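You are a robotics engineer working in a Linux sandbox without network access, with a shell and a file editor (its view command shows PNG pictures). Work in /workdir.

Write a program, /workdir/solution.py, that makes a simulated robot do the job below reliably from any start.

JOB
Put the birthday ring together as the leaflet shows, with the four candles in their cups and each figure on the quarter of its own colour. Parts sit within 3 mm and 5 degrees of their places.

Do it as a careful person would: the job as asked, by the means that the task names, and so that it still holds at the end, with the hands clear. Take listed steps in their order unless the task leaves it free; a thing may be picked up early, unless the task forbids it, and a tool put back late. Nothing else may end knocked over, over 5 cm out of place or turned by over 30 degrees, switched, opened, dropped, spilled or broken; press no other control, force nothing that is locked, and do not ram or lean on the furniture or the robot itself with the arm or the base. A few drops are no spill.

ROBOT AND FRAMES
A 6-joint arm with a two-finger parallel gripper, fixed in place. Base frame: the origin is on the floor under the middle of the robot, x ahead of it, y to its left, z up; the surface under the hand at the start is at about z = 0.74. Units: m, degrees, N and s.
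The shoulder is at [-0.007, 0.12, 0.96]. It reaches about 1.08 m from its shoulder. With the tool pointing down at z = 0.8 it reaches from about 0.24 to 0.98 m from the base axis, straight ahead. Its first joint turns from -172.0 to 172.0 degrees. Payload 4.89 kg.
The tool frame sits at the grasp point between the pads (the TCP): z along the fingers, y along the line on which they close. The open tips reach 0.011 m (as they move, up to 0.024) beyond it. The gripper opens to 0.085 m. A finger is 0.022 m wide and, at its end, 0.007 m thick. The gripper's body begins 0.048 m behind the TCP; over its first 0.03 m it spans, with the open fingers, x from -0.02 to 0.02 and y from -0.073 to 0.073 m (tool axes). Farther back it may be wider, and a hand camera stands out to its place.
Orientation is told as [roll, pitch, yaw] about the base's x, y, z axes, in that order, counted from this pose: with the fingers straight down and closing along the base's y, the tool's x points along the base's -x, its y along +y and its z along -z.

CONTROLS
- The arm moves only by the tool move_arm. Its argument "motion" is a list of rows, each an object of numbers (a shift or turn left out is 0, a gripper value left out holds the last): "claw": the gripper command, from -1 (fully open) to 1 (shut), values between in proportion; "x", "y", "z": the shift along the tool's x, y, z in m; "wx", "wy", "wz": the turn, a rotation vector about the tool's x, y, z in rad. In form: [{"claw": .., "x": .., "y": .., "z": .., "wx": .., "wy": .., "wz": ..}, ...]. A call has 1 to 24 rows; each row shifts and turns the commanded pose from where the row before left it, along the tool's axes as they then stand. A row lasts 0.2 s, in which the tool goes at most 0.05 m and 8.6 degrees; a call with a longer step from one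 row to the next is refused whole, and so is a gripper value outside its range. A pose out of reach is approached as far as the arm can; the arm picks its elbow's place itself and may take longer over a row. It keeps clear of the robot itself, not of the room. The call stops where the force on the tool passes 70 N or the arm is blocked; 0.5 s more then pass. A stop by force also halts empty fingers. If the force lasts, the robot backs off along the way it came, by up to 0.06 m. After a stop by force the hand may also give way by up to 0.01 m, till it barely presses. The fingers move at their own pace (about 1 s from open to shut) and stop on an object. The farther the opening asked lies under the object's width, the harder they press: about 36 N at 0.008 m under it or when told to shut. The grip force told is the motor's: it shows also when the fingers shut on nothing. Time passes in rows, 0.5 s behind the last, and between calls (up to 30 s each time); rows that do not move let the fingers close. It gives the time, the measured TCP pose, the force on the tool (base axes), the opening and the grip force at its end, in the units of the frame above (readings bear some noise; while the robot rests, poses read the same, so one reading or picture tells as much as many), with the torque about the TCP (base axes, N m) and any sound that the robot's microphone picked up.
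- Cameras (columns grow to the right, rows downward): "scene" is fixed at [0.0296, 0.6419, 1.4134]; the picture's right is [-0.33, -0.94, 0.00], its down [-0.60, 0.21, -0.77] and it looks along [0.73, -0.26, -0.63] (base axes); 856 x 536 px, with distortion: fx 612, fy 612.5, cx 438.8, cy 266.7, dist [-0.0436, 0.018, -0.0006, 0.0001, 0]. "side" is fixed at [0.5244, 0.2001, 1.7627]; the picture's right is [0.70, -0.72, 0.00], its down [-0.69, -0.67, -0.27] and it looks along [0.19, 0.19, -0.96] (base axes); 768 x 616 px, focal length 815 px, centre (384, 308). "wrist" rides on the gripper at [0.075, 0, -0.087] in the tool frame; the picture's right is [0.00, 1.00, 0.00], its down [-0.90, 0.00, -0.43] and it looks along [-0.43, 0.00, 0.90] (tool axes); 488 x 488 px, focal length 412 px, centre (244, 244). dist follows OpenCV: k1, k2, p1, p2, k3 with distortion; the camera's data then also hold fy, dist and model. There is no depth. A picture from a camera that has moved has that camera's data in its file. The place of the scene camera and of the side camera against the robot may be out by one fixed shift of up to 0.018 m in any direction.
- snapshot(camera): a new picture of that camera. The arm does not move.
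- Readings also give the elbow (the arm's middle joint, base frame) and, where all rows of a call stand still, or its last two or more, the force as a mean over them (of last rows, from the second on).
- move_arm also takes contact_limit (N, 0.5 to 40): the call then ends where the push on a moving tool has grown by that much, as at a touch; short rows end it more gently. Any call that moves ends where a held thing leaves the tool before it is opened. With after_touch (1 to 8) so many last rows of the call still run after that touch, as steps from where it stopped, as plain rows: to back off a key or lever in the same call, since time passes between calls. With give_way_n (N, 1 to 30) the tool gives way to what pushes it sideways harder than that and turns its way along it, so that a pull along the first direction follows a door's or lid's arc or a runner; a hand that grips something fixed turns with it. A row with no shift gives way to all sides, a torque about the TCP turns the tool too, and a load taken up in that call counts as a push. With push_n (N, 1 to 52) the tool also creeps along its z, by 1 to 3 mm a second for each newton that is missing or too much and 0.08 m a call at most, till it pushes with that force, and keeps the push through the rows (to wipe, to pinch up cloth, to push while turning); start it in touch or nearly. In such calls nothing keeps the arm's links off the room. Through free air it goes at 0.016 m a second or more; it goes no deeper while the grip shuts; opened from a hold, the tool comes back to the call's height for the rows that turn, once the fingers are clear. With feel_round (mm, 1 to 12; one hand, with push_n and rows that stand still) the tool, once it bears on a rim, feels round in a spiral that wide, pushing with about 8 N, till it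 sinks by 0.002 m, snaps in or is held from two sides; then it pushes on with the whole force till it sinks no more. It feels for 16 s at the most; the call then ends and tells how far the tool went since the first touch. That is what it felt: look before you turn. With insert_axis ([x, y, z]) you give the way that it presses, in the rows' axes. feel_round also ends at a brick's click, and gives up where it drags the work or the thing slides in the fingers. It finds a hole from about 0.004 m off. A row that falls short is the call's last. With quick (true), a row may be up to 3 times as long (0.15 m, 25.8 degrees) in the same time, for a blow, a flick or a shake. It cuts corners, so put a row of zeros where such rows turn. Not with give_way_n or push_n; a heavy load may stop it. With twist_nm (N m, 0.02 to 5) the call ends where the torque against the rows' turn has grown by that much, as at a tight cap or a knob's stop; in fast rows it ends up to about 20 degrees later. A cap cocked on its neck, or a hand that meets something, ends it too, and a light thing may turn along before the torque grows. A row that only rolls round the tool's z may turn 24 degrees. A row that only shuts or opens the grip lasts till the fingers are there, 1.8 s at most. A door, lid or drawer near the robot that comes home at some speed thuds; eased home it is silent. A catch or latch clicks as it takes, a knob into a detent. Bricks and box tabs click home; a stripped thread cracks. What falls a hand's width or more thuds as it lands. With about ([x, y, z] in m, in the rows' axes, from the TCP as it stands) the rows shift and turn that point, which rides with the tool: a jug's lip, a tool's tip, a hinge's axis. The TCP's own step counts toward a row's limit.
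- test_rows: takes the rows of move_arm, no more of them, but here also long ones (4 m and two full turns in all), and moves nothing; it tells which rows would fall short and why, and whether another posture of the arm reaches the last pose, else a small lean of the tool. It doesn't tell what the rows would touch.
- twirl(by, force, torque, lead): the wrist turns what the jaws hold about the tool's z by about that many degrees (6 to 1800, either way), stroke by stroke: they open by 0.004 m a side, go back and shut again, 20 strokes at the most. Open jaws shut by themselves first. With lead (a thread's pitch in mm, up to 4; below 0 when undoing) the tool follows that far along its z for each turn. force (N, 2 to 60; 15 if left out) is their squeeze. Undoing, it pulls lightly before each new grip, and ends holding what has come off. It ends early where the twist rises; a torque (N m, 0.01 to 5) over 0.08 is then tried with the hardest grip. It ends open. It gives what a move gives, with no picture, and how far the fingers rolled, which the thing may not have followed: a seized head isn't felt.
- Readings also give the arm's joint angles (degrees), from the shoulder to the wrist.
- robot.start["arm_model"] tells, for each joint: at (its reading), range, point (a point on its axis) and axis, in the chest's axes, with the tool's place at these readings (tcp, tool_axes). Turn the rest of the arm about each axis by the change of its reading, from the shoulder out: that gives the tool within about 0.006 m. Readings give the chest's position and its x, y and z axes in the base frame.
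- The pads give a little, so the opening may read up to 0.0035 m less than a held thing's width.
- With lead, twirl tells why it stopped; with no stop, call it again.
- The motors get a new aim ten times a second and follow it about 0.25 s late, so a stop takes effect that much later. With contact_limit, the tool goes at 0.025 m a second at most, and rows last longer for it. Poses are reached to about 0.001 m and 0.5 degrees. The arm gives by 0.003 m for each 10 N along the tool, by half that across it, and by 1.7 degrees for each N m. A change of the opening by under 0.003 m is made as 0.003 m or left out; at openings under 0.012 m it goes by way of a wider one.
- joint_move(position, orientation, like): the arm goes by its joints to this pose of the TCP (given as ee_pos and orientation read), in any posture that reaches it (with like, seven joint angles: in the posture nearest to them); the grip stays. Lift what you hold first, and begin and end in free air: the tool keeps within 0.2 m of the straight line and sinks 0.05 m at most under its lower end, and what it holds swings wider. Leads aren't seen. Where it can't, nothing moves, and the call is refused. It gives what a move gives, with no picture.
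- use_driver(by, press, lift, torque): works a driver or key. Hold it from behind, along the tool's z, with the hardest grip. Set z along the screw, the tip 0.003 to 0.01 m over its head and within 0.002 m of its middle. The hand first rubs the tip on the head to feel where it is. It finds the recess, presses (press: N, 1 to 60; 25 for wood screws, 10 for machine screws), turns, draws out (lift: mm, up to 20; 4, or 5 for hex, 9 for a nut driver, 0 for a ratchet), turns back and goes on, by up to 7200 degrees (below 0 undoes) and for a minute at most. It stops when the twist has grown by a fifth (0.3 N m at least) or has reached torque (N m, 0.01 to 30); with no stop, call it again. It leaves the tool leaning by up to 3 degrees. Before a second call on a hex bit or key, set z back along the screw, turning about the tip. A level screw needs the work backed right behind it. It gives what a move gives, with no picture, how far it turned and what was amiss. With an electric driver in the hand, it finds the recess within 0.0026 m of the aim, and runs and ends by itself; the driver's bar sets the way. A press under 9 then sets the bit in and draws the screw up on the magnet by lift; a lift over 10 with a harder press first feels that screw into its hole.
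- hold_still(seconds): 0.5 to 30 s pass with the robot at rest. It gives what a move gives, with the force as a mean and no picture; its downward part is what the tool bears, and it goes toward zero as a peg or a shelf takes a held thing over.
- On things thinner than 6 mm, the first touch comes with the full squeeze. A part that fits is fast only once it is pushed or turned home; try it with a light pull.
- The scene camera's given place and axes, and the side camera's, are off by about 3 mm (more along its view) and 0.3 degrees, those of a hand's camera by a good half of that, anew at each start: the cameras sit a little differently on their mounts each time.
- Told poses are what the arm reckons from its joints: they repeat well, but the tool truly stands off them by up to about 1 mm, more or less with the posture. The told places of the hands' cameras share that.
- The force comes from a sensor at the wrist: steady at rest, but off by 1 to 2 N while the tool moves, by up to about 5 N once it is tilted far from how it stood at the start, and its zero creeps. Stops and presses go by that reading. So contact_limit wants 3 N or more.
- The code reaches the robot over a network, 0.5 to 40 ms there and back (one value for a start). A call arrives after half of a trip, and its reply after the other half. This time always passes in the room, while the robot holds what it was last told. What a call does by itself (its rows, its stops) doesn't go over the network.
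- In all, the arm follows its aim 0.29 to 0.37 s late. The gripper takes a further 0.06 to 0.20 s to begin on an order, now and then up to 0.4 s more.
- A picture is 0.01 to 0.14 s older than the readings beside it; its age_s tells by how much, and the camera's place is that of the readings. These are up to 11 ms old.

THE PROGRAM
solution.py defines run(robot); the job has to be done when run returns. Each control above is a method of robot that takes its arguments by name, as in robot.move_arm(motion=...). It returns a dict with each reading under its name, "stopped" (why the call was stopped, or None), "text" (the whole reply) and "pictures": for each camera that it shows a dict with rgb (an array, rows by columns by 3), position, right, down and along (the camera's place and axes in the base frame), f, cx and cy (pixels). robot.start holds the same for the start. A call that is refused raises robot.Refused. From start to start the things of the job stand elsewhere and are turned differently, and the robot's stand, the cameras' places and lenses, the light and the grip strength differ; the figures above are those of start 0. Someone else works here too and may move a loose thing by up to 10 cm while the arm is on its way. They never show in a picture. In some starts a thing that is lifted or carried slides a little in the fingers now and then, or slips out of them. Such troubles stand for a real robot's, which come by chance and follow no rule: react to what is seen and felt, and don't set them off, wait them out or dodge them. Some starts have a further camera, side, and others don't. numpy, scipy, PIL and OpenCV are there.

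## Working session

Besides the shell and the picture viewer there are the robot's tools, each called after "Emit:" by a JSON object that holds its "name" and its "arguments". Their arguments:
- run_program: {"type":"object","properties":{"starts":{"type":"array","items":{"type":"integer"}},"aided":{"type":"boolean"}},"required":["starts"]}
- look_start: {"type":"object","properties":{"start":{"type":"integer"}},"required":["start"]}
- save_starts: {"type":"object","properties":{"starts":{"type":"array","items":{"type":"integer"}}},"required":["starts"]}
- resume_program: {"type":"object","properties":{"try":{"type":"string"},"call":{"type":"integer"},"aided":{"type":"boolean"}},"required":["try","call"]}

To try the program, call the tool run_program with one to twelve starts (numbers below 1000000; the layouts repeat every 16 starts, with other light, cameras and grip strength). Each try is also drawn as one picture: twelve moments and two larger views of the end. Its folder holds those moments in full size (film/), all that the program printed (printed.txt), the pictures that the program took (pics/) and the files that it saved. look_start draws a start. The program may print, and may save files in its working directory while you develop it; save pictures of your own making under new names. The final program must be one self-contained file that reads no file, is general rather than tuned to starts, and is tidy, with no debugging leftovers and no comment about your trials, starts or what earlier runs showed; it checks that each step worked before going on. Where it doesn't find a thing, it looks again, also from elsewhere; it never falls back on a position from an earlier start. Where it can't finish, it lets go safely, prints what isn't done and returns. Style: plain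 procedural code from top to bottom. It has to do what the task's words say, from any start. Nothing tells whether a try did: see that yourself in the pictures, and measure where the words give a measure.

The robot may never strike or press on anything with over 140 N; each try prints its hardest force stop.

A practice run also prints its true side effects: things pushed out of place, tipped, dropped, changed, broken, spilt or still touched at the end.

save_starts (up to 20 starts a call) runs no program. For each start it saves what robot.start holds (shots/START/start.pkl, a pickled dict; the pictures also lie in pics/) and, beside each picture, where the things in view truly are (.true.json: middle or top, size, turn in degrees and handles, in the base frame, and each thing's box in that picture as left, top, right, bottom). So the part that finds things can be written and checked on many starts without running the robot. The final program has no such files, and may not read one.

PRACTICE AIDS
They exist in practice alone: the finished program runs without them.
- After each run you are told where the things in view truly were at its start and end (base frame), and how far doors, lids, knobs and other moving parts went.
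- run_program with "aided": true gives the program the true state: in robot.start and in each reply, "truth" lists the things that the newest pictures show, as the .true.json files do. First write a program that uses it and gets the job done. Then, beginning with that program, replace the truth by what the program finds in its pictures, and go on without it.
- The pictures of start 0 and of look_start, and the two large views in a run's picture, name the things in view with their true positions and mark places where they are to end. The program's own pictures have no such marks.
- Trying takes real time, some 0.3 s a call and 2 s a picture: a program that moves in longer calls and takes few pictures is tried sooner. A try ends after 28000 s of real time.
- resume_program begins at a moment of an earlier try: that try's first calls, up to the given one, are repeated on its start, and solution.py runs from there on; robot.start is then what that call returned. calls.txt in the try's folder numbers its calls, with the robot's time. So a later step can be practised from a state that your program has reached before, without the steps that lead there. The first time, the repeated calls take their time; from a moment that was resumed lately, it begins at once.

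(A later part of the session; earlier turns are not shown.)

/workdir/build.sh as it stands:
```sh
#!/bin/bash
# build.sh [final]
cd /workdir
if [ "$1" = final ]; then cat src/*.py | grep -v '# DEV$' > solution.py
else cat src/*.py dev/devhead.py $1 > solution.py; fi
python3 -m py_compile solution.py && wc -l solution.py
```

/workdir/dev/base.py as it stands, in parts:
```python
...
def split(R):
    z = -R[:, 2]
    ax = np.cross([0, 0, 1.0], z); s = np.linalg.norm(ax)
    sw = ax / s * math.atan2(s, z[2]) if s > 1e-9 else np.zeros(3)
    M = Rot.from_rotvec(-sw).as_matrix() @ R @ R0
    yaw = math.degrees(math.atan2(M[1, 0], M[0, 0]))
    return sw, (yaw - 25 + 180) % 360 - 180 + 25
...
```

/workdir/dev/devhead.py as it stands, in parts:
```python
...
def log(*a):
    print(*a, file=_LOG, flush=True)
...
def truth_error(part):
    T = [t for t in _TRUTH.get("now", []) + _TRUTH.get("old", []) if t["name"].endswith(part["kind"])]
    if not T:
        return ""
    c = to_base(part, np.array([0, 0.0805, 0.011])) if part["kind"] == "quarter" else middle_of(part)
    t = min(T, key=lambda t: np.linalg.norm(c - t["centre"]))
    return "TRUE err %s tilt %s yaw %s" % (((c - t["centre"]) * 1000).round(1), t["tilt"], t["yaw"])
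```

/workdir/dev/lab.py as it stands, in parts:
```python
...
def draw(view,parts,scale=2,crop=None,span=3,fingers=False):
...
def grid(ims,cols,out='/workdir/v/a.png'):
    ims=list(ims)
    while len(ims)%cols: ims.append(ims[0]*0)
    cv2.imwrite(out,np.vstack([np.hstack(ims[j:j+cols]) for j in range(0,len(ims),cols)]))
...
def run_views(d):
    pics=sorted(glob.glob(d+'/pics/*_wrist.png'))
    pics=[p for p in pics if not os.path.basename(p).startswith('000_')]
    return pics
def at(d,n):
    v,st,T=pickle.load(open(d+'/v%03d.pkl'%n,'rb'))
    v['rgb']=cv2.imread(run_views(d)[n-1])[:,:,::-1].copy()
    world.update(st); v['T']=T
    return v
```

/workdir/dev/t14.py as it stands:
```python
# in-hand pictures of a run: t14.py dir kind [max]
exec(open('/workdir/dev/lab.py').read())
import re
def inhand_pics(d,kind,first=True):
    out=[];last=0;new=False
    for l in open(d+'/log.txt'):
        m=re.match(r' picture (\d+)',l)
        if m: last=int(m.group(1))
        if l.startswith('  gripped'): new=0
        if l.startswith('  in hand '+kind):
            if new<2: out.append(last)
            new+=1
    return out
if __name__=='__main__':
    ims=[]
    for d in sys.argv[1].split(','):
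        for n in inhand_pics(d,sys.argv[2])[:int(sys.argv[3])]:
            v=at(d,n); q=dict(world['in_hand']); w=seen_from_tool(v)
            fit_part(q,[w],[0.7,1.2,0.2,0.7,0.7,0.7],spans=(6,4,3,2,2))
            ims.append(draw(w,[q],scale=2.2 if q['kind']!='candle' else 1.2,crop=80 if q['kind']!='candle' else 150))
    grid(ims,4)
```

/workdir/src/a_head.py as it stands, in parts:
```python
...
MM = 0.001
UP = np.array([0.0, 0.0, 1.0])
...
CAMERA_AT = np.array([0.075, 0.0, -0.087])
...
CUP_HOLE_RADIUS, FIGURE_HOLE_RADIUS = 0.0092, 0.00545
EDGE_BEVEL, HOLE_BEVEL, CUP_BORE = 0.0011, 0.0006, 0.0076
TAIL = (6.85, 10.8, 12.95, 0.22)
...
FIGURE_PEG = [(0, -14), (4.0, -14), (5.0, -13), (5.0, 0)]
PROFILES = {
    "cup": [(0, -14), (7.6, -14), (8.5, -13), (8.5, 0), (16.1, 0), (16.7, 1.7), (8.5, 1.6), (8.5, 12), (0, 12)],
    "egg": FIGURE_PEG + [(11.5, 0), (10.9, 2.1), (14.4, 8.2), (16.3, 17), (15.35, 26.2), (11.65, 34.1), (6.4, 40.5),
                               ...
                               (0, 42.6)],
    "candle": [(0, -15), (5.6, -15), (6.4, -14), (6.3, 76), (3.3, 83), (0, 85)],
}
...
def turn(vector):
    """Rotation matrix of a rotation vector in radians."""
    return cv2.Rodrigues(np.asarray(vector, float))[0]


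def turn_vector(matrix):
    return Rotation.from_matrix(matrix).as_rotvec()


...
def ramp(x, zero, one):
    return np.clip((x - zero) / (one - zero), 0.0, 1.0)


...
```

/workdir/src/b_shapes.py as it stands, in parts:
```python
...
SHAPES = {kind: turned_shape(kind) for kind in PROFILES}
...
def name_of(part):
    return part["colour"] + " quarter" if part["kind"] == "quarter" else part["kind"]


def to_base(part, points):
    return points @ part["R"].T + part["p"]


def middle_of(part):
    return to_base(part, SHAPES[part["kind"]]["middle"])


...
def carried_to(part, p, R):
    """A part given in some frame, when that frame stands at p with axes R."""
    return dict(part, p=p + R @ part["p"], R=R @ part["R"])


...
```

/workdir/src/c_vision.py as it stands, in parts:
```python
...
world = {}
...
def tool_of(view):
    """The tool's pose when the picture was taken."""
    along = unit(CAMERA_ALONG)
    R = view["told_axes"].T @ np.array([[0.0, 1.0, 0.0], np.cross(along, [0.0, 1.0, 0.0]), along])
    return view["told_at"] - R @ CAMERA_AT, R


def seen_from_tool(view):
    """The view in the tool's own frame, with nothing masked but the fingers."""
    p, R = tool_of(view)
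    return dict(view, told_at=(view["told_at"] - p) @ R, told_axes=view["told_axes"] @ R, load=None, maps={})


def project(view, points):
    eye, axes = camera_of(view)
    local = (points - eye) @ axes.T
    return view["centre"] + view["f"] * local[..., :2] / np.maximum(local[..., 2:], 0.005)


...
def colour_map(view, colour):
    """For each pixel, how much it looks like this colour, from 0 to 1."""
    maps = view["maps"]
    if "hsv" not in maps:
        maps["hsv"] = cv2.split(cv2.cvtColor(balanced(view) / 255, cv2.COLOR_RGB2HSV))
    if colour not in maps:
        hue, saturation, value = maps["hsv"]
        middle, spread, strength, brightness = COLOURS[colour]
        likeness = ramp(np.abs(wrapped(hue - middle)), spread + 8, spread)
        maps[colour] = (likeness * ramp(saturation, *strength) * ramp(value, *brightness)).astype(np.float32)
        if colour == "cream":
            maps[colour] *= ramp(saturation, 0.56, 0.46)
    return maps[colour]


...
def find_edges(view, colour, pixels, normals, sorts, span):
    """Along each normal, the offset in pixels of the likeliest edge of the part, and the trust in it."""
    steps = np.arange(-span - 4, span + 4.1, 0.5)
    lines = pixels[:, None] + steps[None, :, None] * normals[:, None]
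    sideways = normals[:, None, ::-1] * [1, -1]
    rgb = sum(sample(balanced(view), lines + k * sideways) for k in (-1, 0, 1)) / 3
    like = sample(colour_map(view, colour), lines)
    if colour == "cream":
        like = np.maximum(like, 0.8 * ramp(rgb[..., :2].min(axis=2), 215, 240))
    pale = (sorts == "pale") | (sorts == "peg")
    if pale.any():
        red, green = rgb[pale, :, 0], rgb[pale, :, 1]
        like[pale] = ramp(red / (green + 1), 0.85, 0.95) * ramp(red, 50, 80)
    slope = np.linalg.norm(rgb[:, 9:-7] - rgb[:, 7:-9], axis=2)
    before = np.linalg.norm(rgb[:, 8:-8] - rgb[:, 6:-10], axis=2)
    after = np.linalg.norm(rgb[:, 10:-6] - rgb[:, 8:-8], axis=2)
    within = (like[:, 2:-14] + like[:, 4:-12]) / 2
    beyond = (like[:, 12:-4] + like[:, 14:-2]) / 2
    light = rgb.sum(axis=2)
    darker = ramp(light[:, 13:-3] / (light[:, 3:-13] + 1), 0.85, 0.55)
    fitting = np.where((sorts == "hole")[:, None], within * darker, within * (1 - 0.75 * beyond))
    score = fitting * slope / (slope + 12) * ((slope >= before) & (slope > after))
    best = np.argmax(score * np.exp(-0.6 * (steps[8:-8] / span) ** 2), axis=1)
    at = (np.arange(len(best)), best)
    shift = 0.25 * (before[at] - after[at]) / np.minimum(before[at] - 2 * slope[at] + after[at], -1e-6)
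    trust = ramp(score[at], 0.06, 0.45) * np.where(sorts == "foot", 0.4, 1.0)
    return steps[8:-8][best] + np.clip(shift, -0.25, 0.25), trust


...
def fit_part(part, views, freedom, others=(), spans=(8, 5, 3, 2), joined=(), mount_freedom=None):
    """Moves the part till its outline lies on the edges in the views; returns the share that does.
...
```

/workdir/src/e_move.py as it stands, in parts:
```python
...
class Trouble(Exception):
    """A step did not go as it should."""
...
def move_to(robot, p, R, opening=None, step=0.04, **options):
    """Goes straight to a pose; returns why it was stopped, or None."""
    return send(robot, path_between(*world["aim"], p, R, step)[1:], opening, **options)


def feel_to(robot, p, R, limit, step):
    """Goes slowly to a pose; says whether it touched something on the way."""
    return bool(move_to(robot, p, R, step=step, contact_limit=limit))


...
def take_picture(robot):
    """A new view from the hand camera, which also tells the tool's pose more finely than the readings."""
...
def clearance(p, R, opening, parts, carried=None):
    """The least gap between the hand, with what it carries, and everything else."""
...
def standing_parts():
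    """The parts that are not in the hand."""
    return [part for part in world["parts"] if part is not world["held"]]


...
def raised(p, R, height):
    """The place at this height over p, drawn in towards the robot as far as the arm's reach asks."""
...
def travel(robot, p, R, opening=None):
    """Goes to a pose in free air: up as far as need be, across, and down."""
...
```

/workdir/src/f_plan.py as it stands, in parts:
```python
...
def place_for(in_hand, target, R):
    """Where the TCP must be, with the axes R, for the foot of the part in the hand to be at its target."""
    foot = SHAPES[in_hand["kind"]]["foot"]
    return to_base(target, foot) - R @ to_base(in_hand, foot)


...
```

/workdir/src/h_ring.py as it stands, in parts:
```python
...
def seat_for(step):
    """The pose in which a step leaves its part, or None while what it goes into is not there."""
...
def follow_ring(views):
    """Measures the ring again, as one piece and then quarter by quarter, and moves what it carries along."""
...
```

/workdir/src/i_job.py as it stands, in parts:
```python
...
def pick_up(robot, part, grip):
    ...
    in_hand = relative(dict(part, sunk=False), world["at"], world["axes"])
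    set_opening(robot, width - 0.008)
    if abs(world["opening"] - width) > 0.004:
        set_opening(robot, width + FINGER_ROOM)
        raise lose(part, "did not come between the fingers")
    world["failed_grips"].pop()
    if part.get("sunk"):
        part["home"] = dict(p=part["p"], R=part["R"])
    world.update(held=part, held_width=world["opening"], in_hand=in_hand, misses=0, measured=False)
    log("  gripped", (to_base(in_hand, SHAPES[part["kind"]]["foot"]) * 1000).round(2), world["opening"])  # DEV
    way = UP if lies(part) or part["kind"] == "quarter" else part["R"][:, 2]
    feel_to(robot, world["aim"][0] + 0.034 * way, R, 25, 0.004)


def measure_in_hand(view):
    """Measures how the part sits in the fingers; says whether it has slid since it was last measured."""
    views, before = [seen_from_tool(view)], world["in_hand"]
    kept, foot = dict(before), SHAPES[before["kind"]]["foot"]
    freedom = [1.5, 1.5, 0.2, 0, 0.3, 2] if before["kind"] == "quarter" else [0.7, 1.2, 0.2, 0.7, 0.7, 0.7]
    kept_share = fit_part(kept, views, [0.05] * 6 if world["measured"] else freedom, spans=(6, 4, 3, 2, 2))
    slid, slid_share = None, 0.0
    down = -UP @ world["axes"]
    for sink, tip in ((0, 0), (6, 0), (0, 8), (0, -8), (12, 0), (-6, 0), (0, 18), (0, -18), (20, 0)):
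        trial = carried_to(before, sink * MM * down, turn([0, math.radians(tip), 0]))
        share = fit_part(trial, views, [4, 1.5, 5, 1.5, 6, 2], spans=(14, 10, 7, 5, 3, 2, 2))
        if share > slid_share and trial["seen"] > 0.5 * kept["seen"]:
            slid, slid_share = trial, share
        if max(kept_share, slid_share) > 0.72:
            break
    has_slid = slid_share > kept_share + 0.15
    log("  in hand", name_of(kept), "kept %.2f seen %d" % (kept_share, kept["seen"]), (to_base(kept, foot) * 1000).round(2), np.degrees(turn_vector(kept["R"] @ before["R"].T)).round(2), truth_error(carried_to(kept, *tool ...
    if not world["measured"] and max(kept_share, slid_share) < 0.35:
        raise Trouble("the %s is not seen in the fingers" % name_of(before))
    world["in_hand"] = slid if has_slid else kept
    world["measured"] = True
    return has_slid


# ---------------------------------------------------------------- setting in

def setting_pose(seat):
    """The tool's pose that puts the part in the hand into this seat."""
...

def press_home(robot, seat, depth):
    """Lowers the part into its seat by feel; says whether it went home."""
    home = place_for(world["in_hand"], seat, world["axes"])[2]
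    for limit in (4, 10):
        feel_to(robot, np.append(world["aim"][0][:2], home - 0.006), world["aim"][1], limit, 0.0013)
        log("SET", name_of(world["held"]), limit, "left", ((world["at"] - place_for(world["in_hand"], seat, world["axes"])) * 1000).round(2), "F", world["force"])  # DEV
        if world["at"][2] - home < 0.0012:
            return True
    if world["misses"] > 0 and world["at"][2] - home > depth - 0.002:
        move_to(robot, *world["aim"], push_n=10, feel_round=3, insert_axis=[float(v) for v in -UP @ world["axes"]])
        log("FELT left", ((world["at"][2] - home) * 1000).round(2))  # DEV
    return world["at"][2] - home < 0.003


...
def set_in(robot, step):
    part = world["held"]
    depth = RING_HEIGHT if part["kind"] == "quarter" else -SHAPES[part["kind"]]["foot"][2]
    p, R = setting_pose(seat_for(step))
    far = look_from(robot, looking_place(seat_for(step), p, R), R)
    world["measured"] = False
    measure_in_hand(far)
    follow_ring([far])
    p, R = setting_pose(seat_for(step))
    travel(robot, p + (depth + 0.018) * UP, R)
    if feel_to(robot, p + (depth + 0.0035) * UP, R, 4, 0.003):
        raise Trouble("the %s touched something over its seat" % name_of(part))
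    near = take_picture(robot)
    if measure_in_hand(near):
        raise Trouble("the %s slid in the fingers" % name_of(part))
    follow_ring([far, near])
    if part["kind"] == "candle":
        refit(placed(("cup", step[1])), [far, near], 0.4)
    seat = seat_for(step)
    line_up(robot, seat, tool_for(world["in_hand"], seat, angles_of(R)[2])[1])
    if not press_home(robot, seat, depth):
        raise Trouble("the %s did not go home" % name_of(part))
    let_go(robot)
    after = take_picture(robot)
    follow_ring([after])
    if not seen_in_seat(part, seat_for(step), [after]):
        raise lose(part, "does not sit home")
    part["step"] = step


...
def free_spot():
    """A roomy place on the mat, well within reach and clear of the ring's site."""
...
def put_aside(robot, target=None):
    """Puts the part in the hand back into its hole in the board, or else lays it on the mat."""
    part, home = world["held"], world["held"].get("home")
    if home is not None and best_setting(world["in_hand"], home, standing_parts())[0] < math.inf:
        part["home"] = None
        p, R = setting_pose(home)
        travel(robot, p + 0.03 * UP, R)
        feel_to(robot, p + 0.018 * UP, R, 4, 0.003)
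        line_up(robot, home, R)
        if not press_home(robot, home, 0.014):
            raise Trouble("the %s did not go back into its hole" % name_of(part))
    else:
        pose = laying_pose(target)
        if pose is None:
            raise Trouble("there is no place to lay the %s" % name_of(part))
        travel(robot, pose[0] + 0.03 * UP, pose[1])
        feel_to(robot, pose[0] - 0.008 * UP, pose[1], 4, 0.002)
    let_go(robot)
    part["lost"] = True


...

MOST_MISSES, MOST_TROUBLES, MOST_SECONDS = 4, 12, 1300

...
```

View /workdir/v/a.png

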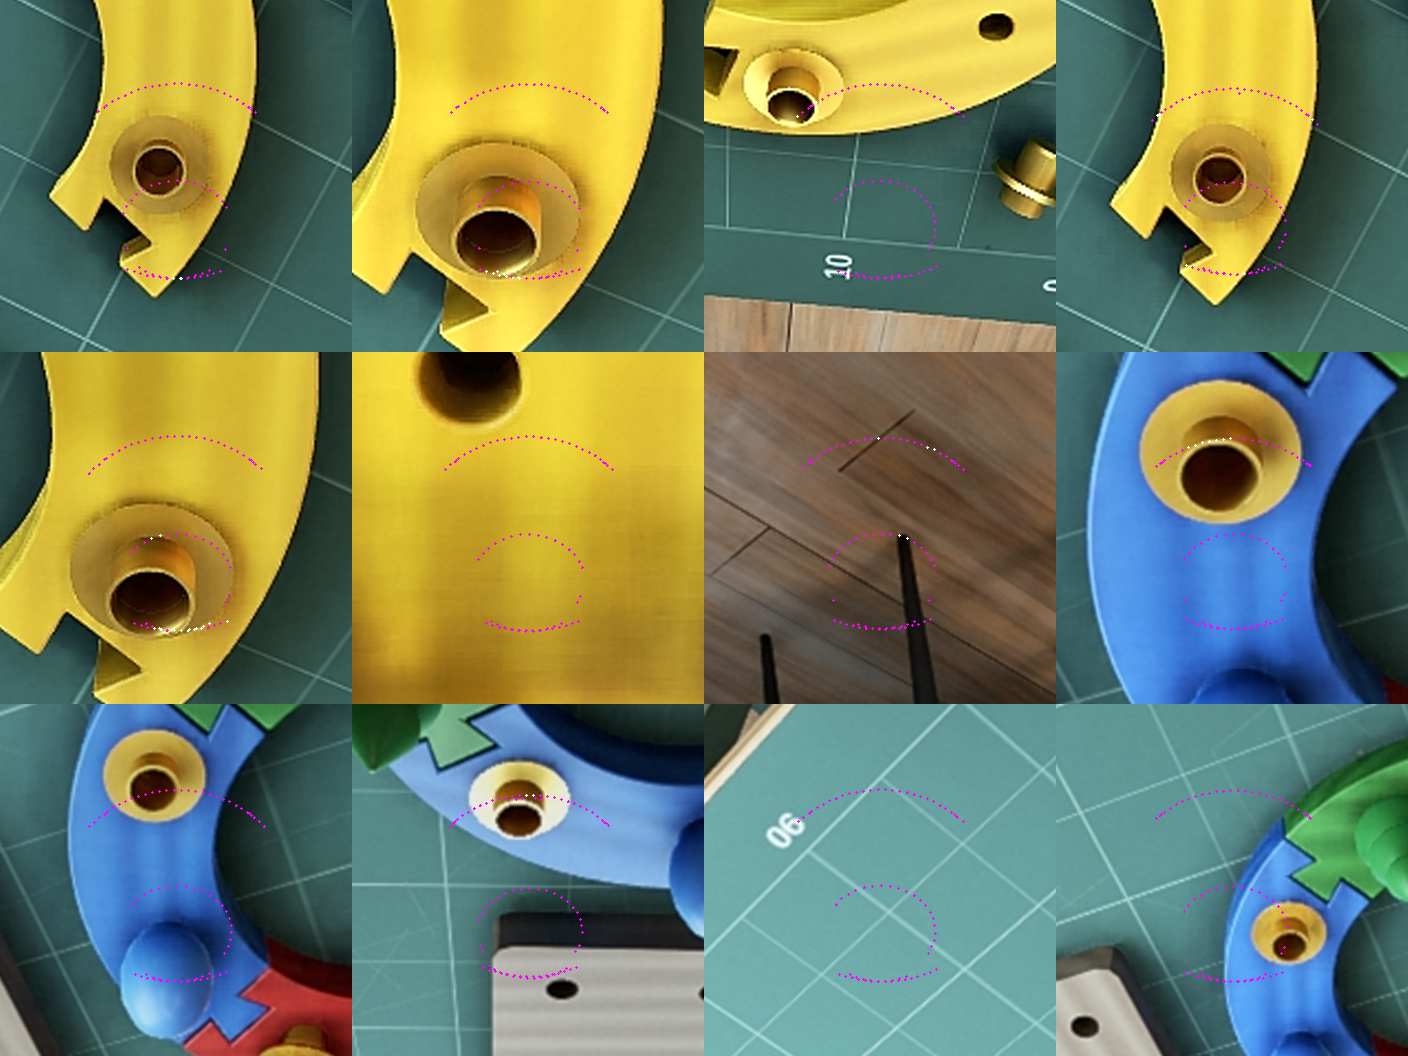

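```bash
cd /workdir; ls runs/012_start13/pics | grep png | head -8; ls runs/012_start13/pics | grep -c wrist.png; ls runs/012_start13/v*.pkl | wc -l; ls runs/012_start13/pics | grep png | sort -n | tail -3;  ls runs/012_start3/pics | grep -c wrist.png; ls runs/012_start3/v*.pkl | wc -l
```

```text
000_scene.png
000_side.png
000_wrist.png
004_wrist.png
007_wrist.png
009_wrist.png
012_wrist.png
014_wrist.png
945
944
2283_wrist.png
2285_wrist.png
2288_wrist.png
2253
2252
```

```bash
cd /workdir; sed -i "s|pics=sorted(glob.glob(d+'/pics/\*_wrist.png'))|pics=sorted(glob.glob(d+'/pics/*_wrist.png'),key=lambda p:int(os.path.basename(p).split('_')[0]))|" dev/lab.py; python3 dev/t14.py runs/012_start3,runs/012_start13 cup 6
```

```text
(no output)
```

View /workdir/v/a.png

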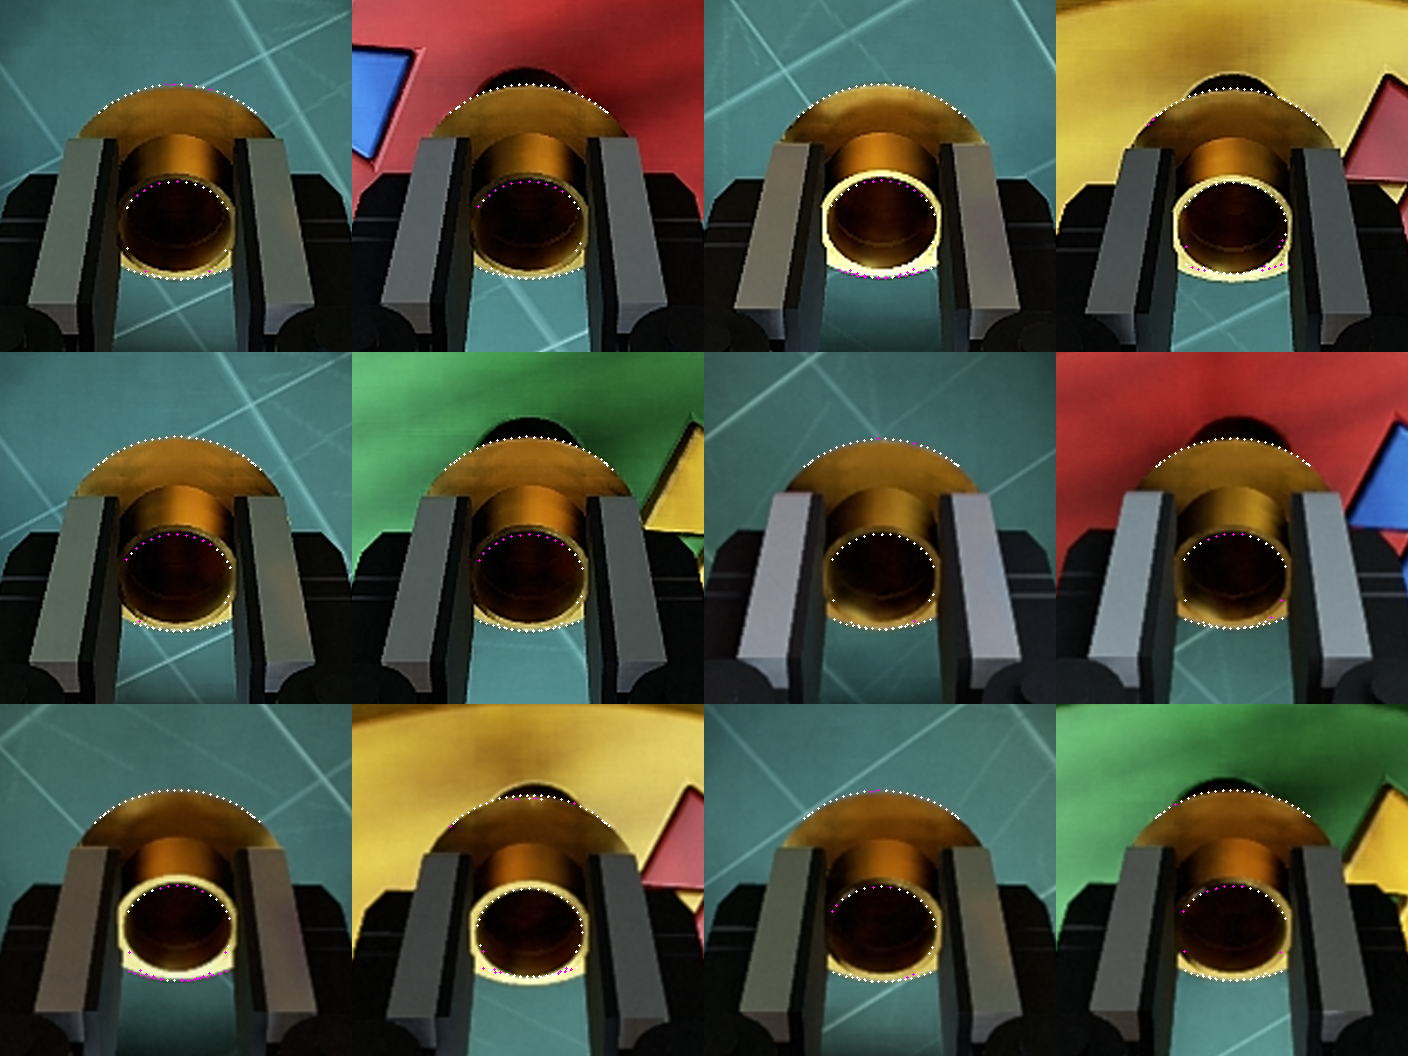

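```bash
cd /workdir; cat > dev/t15.py <<'E'
exec(open('/workdir/dev/t14.py').read().split("if __name__")[0])
ims=[]
d=sys.argv[1]
for kind,mx in (('candle',4),('spruce',2),('beehive',2),('toadstool',2),('egg',2)):
    for n in inhand_pics(d,kind)[:mx]:
        v=at(d,n); q=dict(world['in_hand']); w=seen_from_tool(v)
        fit_part(q,[w],[0.7,1.2,0.2,0.7,0.7,0.7],spans=(6,4,3,2,2))
        ims.append(draw(w,[q],scale=1.6 if q['kind']!='candle' else 1.1,crop=110 if q['kind']!='candle' else 160))
grid(ims,4)
E
python3 dev/t15.py runs/012_start13
```

```text
(no output)
```

View /workdir/v/a.png

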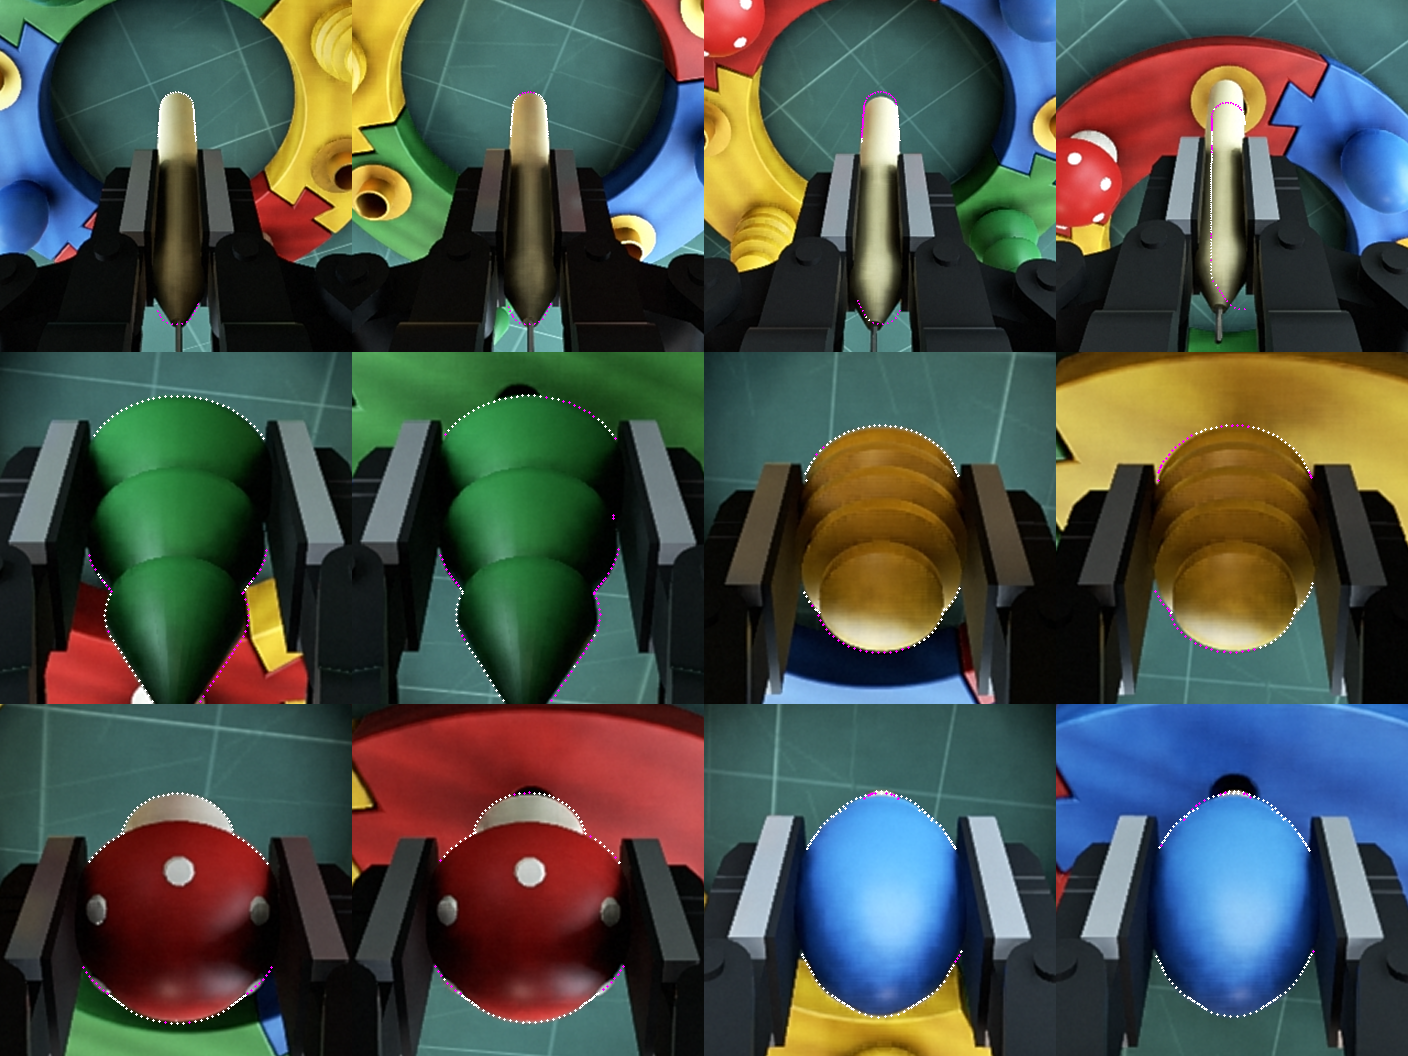

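```bash
cd /workdir; python3 - <<'E'
def sub(f,a,b):
    s=open(f).read(); assert s.count(a)==1,(f,a,s.count(a))
    open(f,'w').write(s.replace(a,b))
sub('src/a_head.py','(6.4, -14), (6.3, 76), (3.3, 83), (0, 85)]','(6.3, -14), (6.2, 73), (5.4, 77), (1.7, 84.5), (0, 85)]')
sub('src/c_vision.py','''    if colour == "cream":
        like = np.maximum(like, 0.8 * ramp(rgb[..., :2].min(axis=2), 215, 240))
''','''    if colour in ("cream", "yellow"):
        like = np.maximum(like, 0.8 * ramp(rgb[..., :2].min(axis=2), 215, 240))
''')
sub('src/c_vision.py','''    slope = np.linalg.norm(rgb[:, 9:-7]''','''    if view.get("shaded"):
        like = np.maximum(like, 0.7 * ramp(rgb.max(axis=2), 50, 30) * (sorts != "hole")[:, None])
    slope = np.linalg.norm(rgb[:, 9:-7]''')
sub('src/c_vision.py','''    """The view in the tool's own frame, with nothing masked but the fingers."""
    p, R = tool_of(view)
    return dict(view, told_at=(view["told_at"] - p) @ R, told_axes=view["told_axes"] @ R, load=None, maps={})''','''    """The view in the tool's own frame, for measuring the part in the shade of the fingers."""
    p, R = tool_of(view)
    return dict(view, told_at=(view["told_at"] - p) @ R, told_axes=view["told_axes"] @ R, load=None, shaded=True,
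                maps={})''')
E
cat > dev/t16.py <<'E'
# in-hand statistics
exec(open('/workdir/dev/t14.py').read().split("if __name__")[0])
import re
for d in sys.argv[1].split(','):
  L=open(d+'/log.txt').read().split('\n'); last=0; G=None
  for l in L[:int(sys.argv[2])]:
    m=re.match(r' picture (\d+)',l)
    if m: last=int(m.group(1))
    if l.startswith('  gripped'): G=None; cnt=0
    if l.startswith('  in hand') and 'quarter' not in l:
        v=at(d,last); cnt+=1
        if cnt>2: continue
        if G is None: G=dict(world['in_hand'])
        w=seen_from_tool(v); q=dict(G); foot=SHAPES[q['kind']]['foot']
        s=fit_part(q,[w],[0.7,1.2,0.2,0.7,0.7,0.7],spans=(6,4,3,2,2))
        f=dict(G); s2=fit_part(f,[w],[4,1.5,5,1.5,6,2],spans=(14,10,7,5,3,2,2))
        print('%-9s %d kept %.2f %s | free %.2f %s %s'%(q['kind'],cnt,s,((to_base(q,foot)-to_base(G,foot))*1000).round(1),s2,((to_base(f,foot)-to_base(G,foot))*1000).round(1),np.degrees(turn_vector(f['R']@G['R'].T)).round(1)))
E
python3 dev/t16.py runs/012_start13 1400; python3 dev/t16.py runs/012_start3 400
```

```text
cup       1 kept 0.97 [-0.3 -0.1 -0. ] | free 0.97 [-1.9 -0.1  2. ] [-0. -1. -0.]
cup       2 kept 0.96 [-0.3 -0.  -0. ] | free 0.97 [-1.6 -0.1  1.7] [-0.  -0.9 -0. ]
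cup       1 kept 0.84 [-0.5  0.2 -0. ] | free 0.96 [-2.2  0.4  2.1] [ 0. -1. -0.]
cup       2 kept 0.78 [-0.4  0.3 -0. ] | free 0.96 [-1.9  0.3  1.9] [ 0.  -0.8 -0. ]
cup       1 kept 0.89 [-0.4  0.5 -0. ] | free 0.87 [-1.1  0.6  1. ] [-0.   0.3 -0. ]
cup       2 kept 0.92 [-0.3  0.7 -0. ] | free 0.88 [-0.8  0.7  0.7] [ 0.1  0.2 -0. ]
cup       1 kept 0.81 [-0.2 -0.2 -0. ] | free 0.96 [-1.8 -0.4  2.2] [-0.1 -0.4 -0. ]
cup       2 kept 0.89 [-0.3 -0.2 -0. ] | free 0.96 [-1.8 -0.4  2. ] [-0.1 -0.8 -0. ]
toadstool 1 kept 0.84 [-0.4  0.4  0. ] | free 0.87 [-0.9  0.5  0.7] [-0.1 -0.7 -0. ]
toadstool 2 kept 0.61 [0.3 0.5 0. ] | free 0.92 [-0.9  0.4  1. ] [ 0.2 -0.4  0. ]
beehive   1 kept 0.84 [-0.8  0.2 -0. ] | free 0.90 [-1.8  0.2  0.6] [ 0.1 -1.2  0. ]
beehive   2 kept 0.40 [-0.2  0.3 -0. ] | free 0.85 [-1.8  0.2  0.9] [-0.  -0.9 -0. ]
spruce    1 kept 0.85 [ 0.  -0.7  0.1] | free 0.86 [-0.2 -0.6 -0. ] [-0.2 -1.  -0. ]
spruce    2 kept 0.85 [ 0.2 -0.7  0.1] | free 0.84 [-0.1 -0.6 -0.2] [-0.3 -1.1 -0. ]
egg       1 kept 0.89 [-0.9 -0.3 -0. ] | free 0.88 [-1.6 -0.3 -0.7] [-0.2 -2.  -0. ]
egg       2 kept 0.80 [-0.6 -0.5 -0. ] | free 0.91 [-1.2 -0.3  0.4] [-0.2  0.   0. ]
candle    1 kept 1.00 [-0.5  0.1 -0. ] | free 1.00 [ 0.3  0.  -2.5] [ 0.3 -1.3  0. ]
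candle    2 kept 0.85 [-0.1  0.3 -0. ] | free 0.88 [ 0.4  0.2 -2.1] [ 0.2 -0.9  0. ]
candle    1 kept 0.41 [0.1 0.3 0. ] | free 0.54 [-3.7  2.6  0.9] [-1.  -3.2 -0.1]
candle    2 kept 0.64 [0.2 0.3 0. ] | free 0.89 [-1.6  0.2 -1.3] [-0.1 -2.6 -0. ]
candle    1 kept 0.76 [-0.5  0.4 -0. ] | free 0.61 [-1.   0.3  0.6] [ 0.3 -1.3  0. ]
candle    2 kept 0.75 [-0.5  0.3 -0. ] | free 0.63 [-1.1  0.4  0.8] [-0.4 -2.5 -0. ]
candle    1 kept 0.72 [-0.6  0.5 -0. ] | free 0.63 [-0.8  0.6 -0.1] [-0.8 -1.5 -0.1]
candle    2 kept 0.23 [0.  0.8 0. ] | free 0.42 [8.8 0.4 4.4] [-0.1  3.9  0. ]
cup       1 kept 0.87 [-0.3 -0.5 -0. ] | free 0.97 [-1.8 -0.7  1.9] [ 0.1 -1.   0. ]
cup       2 kept 0.90 [-0.3 -0.5 -0. ] | free 0.99 [-1.8 -0.6  1.8] [ 0.1 -1.   0. ]
cup       1 kept 0.88 [-0.2  0.5  0. ] | free 0.94 [-1.5  0.6  1.7] [ 0.1 -1.1  0. ]
cup       2 kept 0.92 [-0.1  0.5  0. ] | free 0.94 [-1.4  0.6  1.7] [ 0.1 -1.   0. ]
cup       1 kept 0.84 [-0.2  0.   0. ] | free 0.96 [-1.5  0.   1.8] [ 0. -1.  0.]
cup       2 kept 0.85 [-0.1  0.1  0. ] | free 0.94 [-1.5  0.1  1.8] [ 0.1 -1.   0. ]
cup       1 kept 0.71 [-0.  -0.2 -0. ] | free 0.97 [-2.  -0.1  2.3] [ 0.1 -0.7  0. ]
cup       2 kept 0.88 [-0.1 -0.1  0. ] | free 1.00 [-1.6 -0.2  1.8] [ 0.1 -0.5 -0. ]
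```

```bash
cd /workdir; python3 - <<'E'
def sub(f,a,b):
    s=open(f).read(); assert s.count(a)==1,(f,a,s.count(a))
    open(f,'w').write(s.replace(a,b))
s=open('src/a_head.py').read()
i=s.index('    "cup": [(0, -14)'); j=s.index('    "candle": [(0')
s=s[:i]+'''    "cup": [(0, -14), (7.6, -14), (8.5, -13), (8.5, 0), (16, 0), (16.6, 1.6), (8.4, 1.5), (8.4, 11.9), (0, 11.9)],
    "egg": FIGURE_PEG + [(11.4, 0), (10.8, 2.1), (14.3, 8.2), (16.2, 17), (15.25, 26.2), (11.55, 34), (6.3, 40.4),
                         (0, 41.2)],
    "beehive": FIGURE_PEG + [(15.9, 0), (16.45, 4.1), (14.7, 6), (16.75, 9.6), (14.2, 13), (15.8, 17.4), (12.2, 20),
                             (13.9, 24.4), (9.8, 27), (10.2, 32.1), (4.6, 36.7), (0, 37.2)],
    "spruce": FIGURE_PEG + [(12.2, 0), (11.7, 5), (18.3, 10), (10.9, 24.3), (14.8, 27.3), (7.2, 40.6),
                            (10.3, 42.9), (0, 61.2)],
    "toadstool": FIGURE_PEG + [(12.2, 0), (8.5, 24.5), (19, 24.5), (17.9, 31.5), (12.4, 38.9), (5.4, 42.1),
                               (0, 42.6)],
'''+s[j:]
open('src/a_head.py','w').write(s.replace('0.0006, 0.0076','0.0006, 0.0075'))
s=open('src/i_job.py').read()
i=s.index('def measure_in_hand('); j=s.index('# ---------------------------------------------------------------- setting in')
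s=s[:i]+'''def measure_in_hand(view, finely):
    """Measures how the part sits in the fingers, finely or as a check; says whether it has slid in them."""
    views, before = [seen_from_tool(view)], world["in_hand"]
    kept, slid, slid_share = dict(before), before, 0.0
    freedom = [1.5, 1.5, 0.2, 0, 0.3, 2] if before["kind"] == "quarter" else [0.5, 1.2, 0.2, 0.7, 0.5, 0.7]
    kept_share = fit_part(kept, views, freedom, spans=(6, 4, 3, 2, 2))
    down = -UP @ world["axes"]
    for sink, tip in ((0, 0), (6, 0), (0, 8), (0, -8), (12, 0), (-6, 0), (0, 18), (0, -18), (20, 0)):
        trial = carried_to(before, sink * MM * down, turn([0, math.radians(tip), 0]))
        share = fit_part(trial, views, [4, 1.5, 5, 1.5, 5, 2], spans=(14, 10, 7, 5, 3, 2, 2))
        if share > slid_share + 0.05 and trial["seen"] > 0.5 * kept["seen"]:
            slid, slid_share = trial, share
        if max(kept_share, slid_share) > 0.72:
            break
    skin = SHAPES[before["kind"]]["skin"]
    apart = np.linalg.norm(project(views[0], to_base(slid, skin)) - project(views[0], to_base(before, skin)), axis=1)
    has_slid = slid_share > max(0.55, kept_share + 0.15) and apart.mean() > 3.5
    foot = SHAPES[before["kind"]]["foot"]  # DEV
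    log("  in hand", name_of(kept), "kept %.2f seen %d" % (kept_share, kept["seen"]), (to_base(kept, foot) * 1000).round(2), np.degrees(turn_vector(kept["R"] @ before["R"].T)).round(2), truth_error(carried_to(kept, *tool_of(view))), "| free %.2f" % slid_share, (to_base(slid, foot) * 1000).round(2), np.degrees(turn_vector(slid["R"] @ before["R"].T)).round(2), "apart %.1f" % apart.mean(), "SLID" * int(has_slid))  # DEV
    if finely and max(kept_share, slid_share) < 0.35:
        raise Trouble("the %s is not seen in the fingers" % name_of(before))
    if has_slid or finely:
        world["in_hand"] = slid if has_slid else kept
    return has_slid


def gauge_by_touch(robot, R):
    """Feels on the mat how far a turned part stands out of the fingers, which one picture tells only roughly."""
    in_hand = world["in_hand"]
    foot = SHAPES[in_hand["kind"]]["foot"]
    p = place_for(in_hand, dict(p=world["site"]["p"] - foot, R=np.eye(3)), R)
    if clearance(p, R, world["opening"], standing_parts()) < 0.006:
        p = place_for(in_hand, dict(p=free_spot() - foot, R=np.eye(3)), R)
    travel(robot, raised(p + 0.03 * UP, R, 0.0), R)
    touched = feel_to(robot, p - 0.012 * UP, R, 3.5, 0.0015)
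    ray = middle_of(in_hand) - CAMERA_AT
    felt = carried_to(in_hand, touched * ray * (p[2] - world["at"][2]) / (R @ ray)[2], np.eye(3))
    straight = dict(felt, R=world["gripped"], p=to_base(felt, foot) - world["gripped"] @ foot)
    move_to(robot, p + 0.035 * UP, R)
    view = take_picture(robot)
    shares = [fit_part(part, [seen_from_tool(view)], [2, 1.2, 0.2, 1, 1.5, 1], spans=(10, 7, 5, 3, 2, 2))
              for part in (straight, felt)]
    world["in_hand"] = felt if shares[1] > shares[0] + 0.1 else straight
    log("  gauged", shares, (to_base(world["in_hand"], foot) * 1000).round(2), truth_error(carried_to(world["in_hand"], *tool_of(view))))  # DEV


'''+s[j:]
open('src/i_job.py','w').write(s)
f='src/i_job.py'
sub(f,'misses=0, measured=False)','gripped=in_hand["R"], misses=0)')
sub(f,'''    world["measured"] = False
    measure_in_hand(far)
    follow_ring([far])
''','''    has_slid = measure_in_hand(far, True)
    follow_ring([far])
    if part["kind"] != "quarter" and (has_slid or world["misses"] > 0):
        gauge_by_touch(robot, setting_pose(seat_for(step))[1])
''')
sub(f,'if measure_in_hand(near):','if measure_in_hand(near, False):')
sub(f,'''    for limit in (4, 10):
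        feel_to(robot, np.append(world["aim"][0][:2], home - 0.006)''','''    quarter = world["in_hand"]["kind"] == "quarter"
    for limit in (4, 7 if quarter else 10):
        feel_to(robot, np.append(world["aim"][0][:2], home - 0.012)''')
sub(f,'''    if world["misses"] > 0 and world["at"][2] - home > depth - 0.002:
''','''    if world["at"][2] - home > 0.004 and (world["misses"] > 1 or not quarter):
''')
sub(f,'def press_home(robot, seat, depth):','def press_home(robot, seat):')
sub(f,'press_home(robot, seat, depth)','press_home(robot, seat)')
sub(f,'press_home(robot, home, 0.014)','press_home(robot, home)')
sub(f,'4, 12, 1300','4, 12, 900')
E
./build.sh; rm -rf runs/012_start3/pics/[1-9][0-9][0-9][0-9]_*
```

```text
1914 solution.py
```

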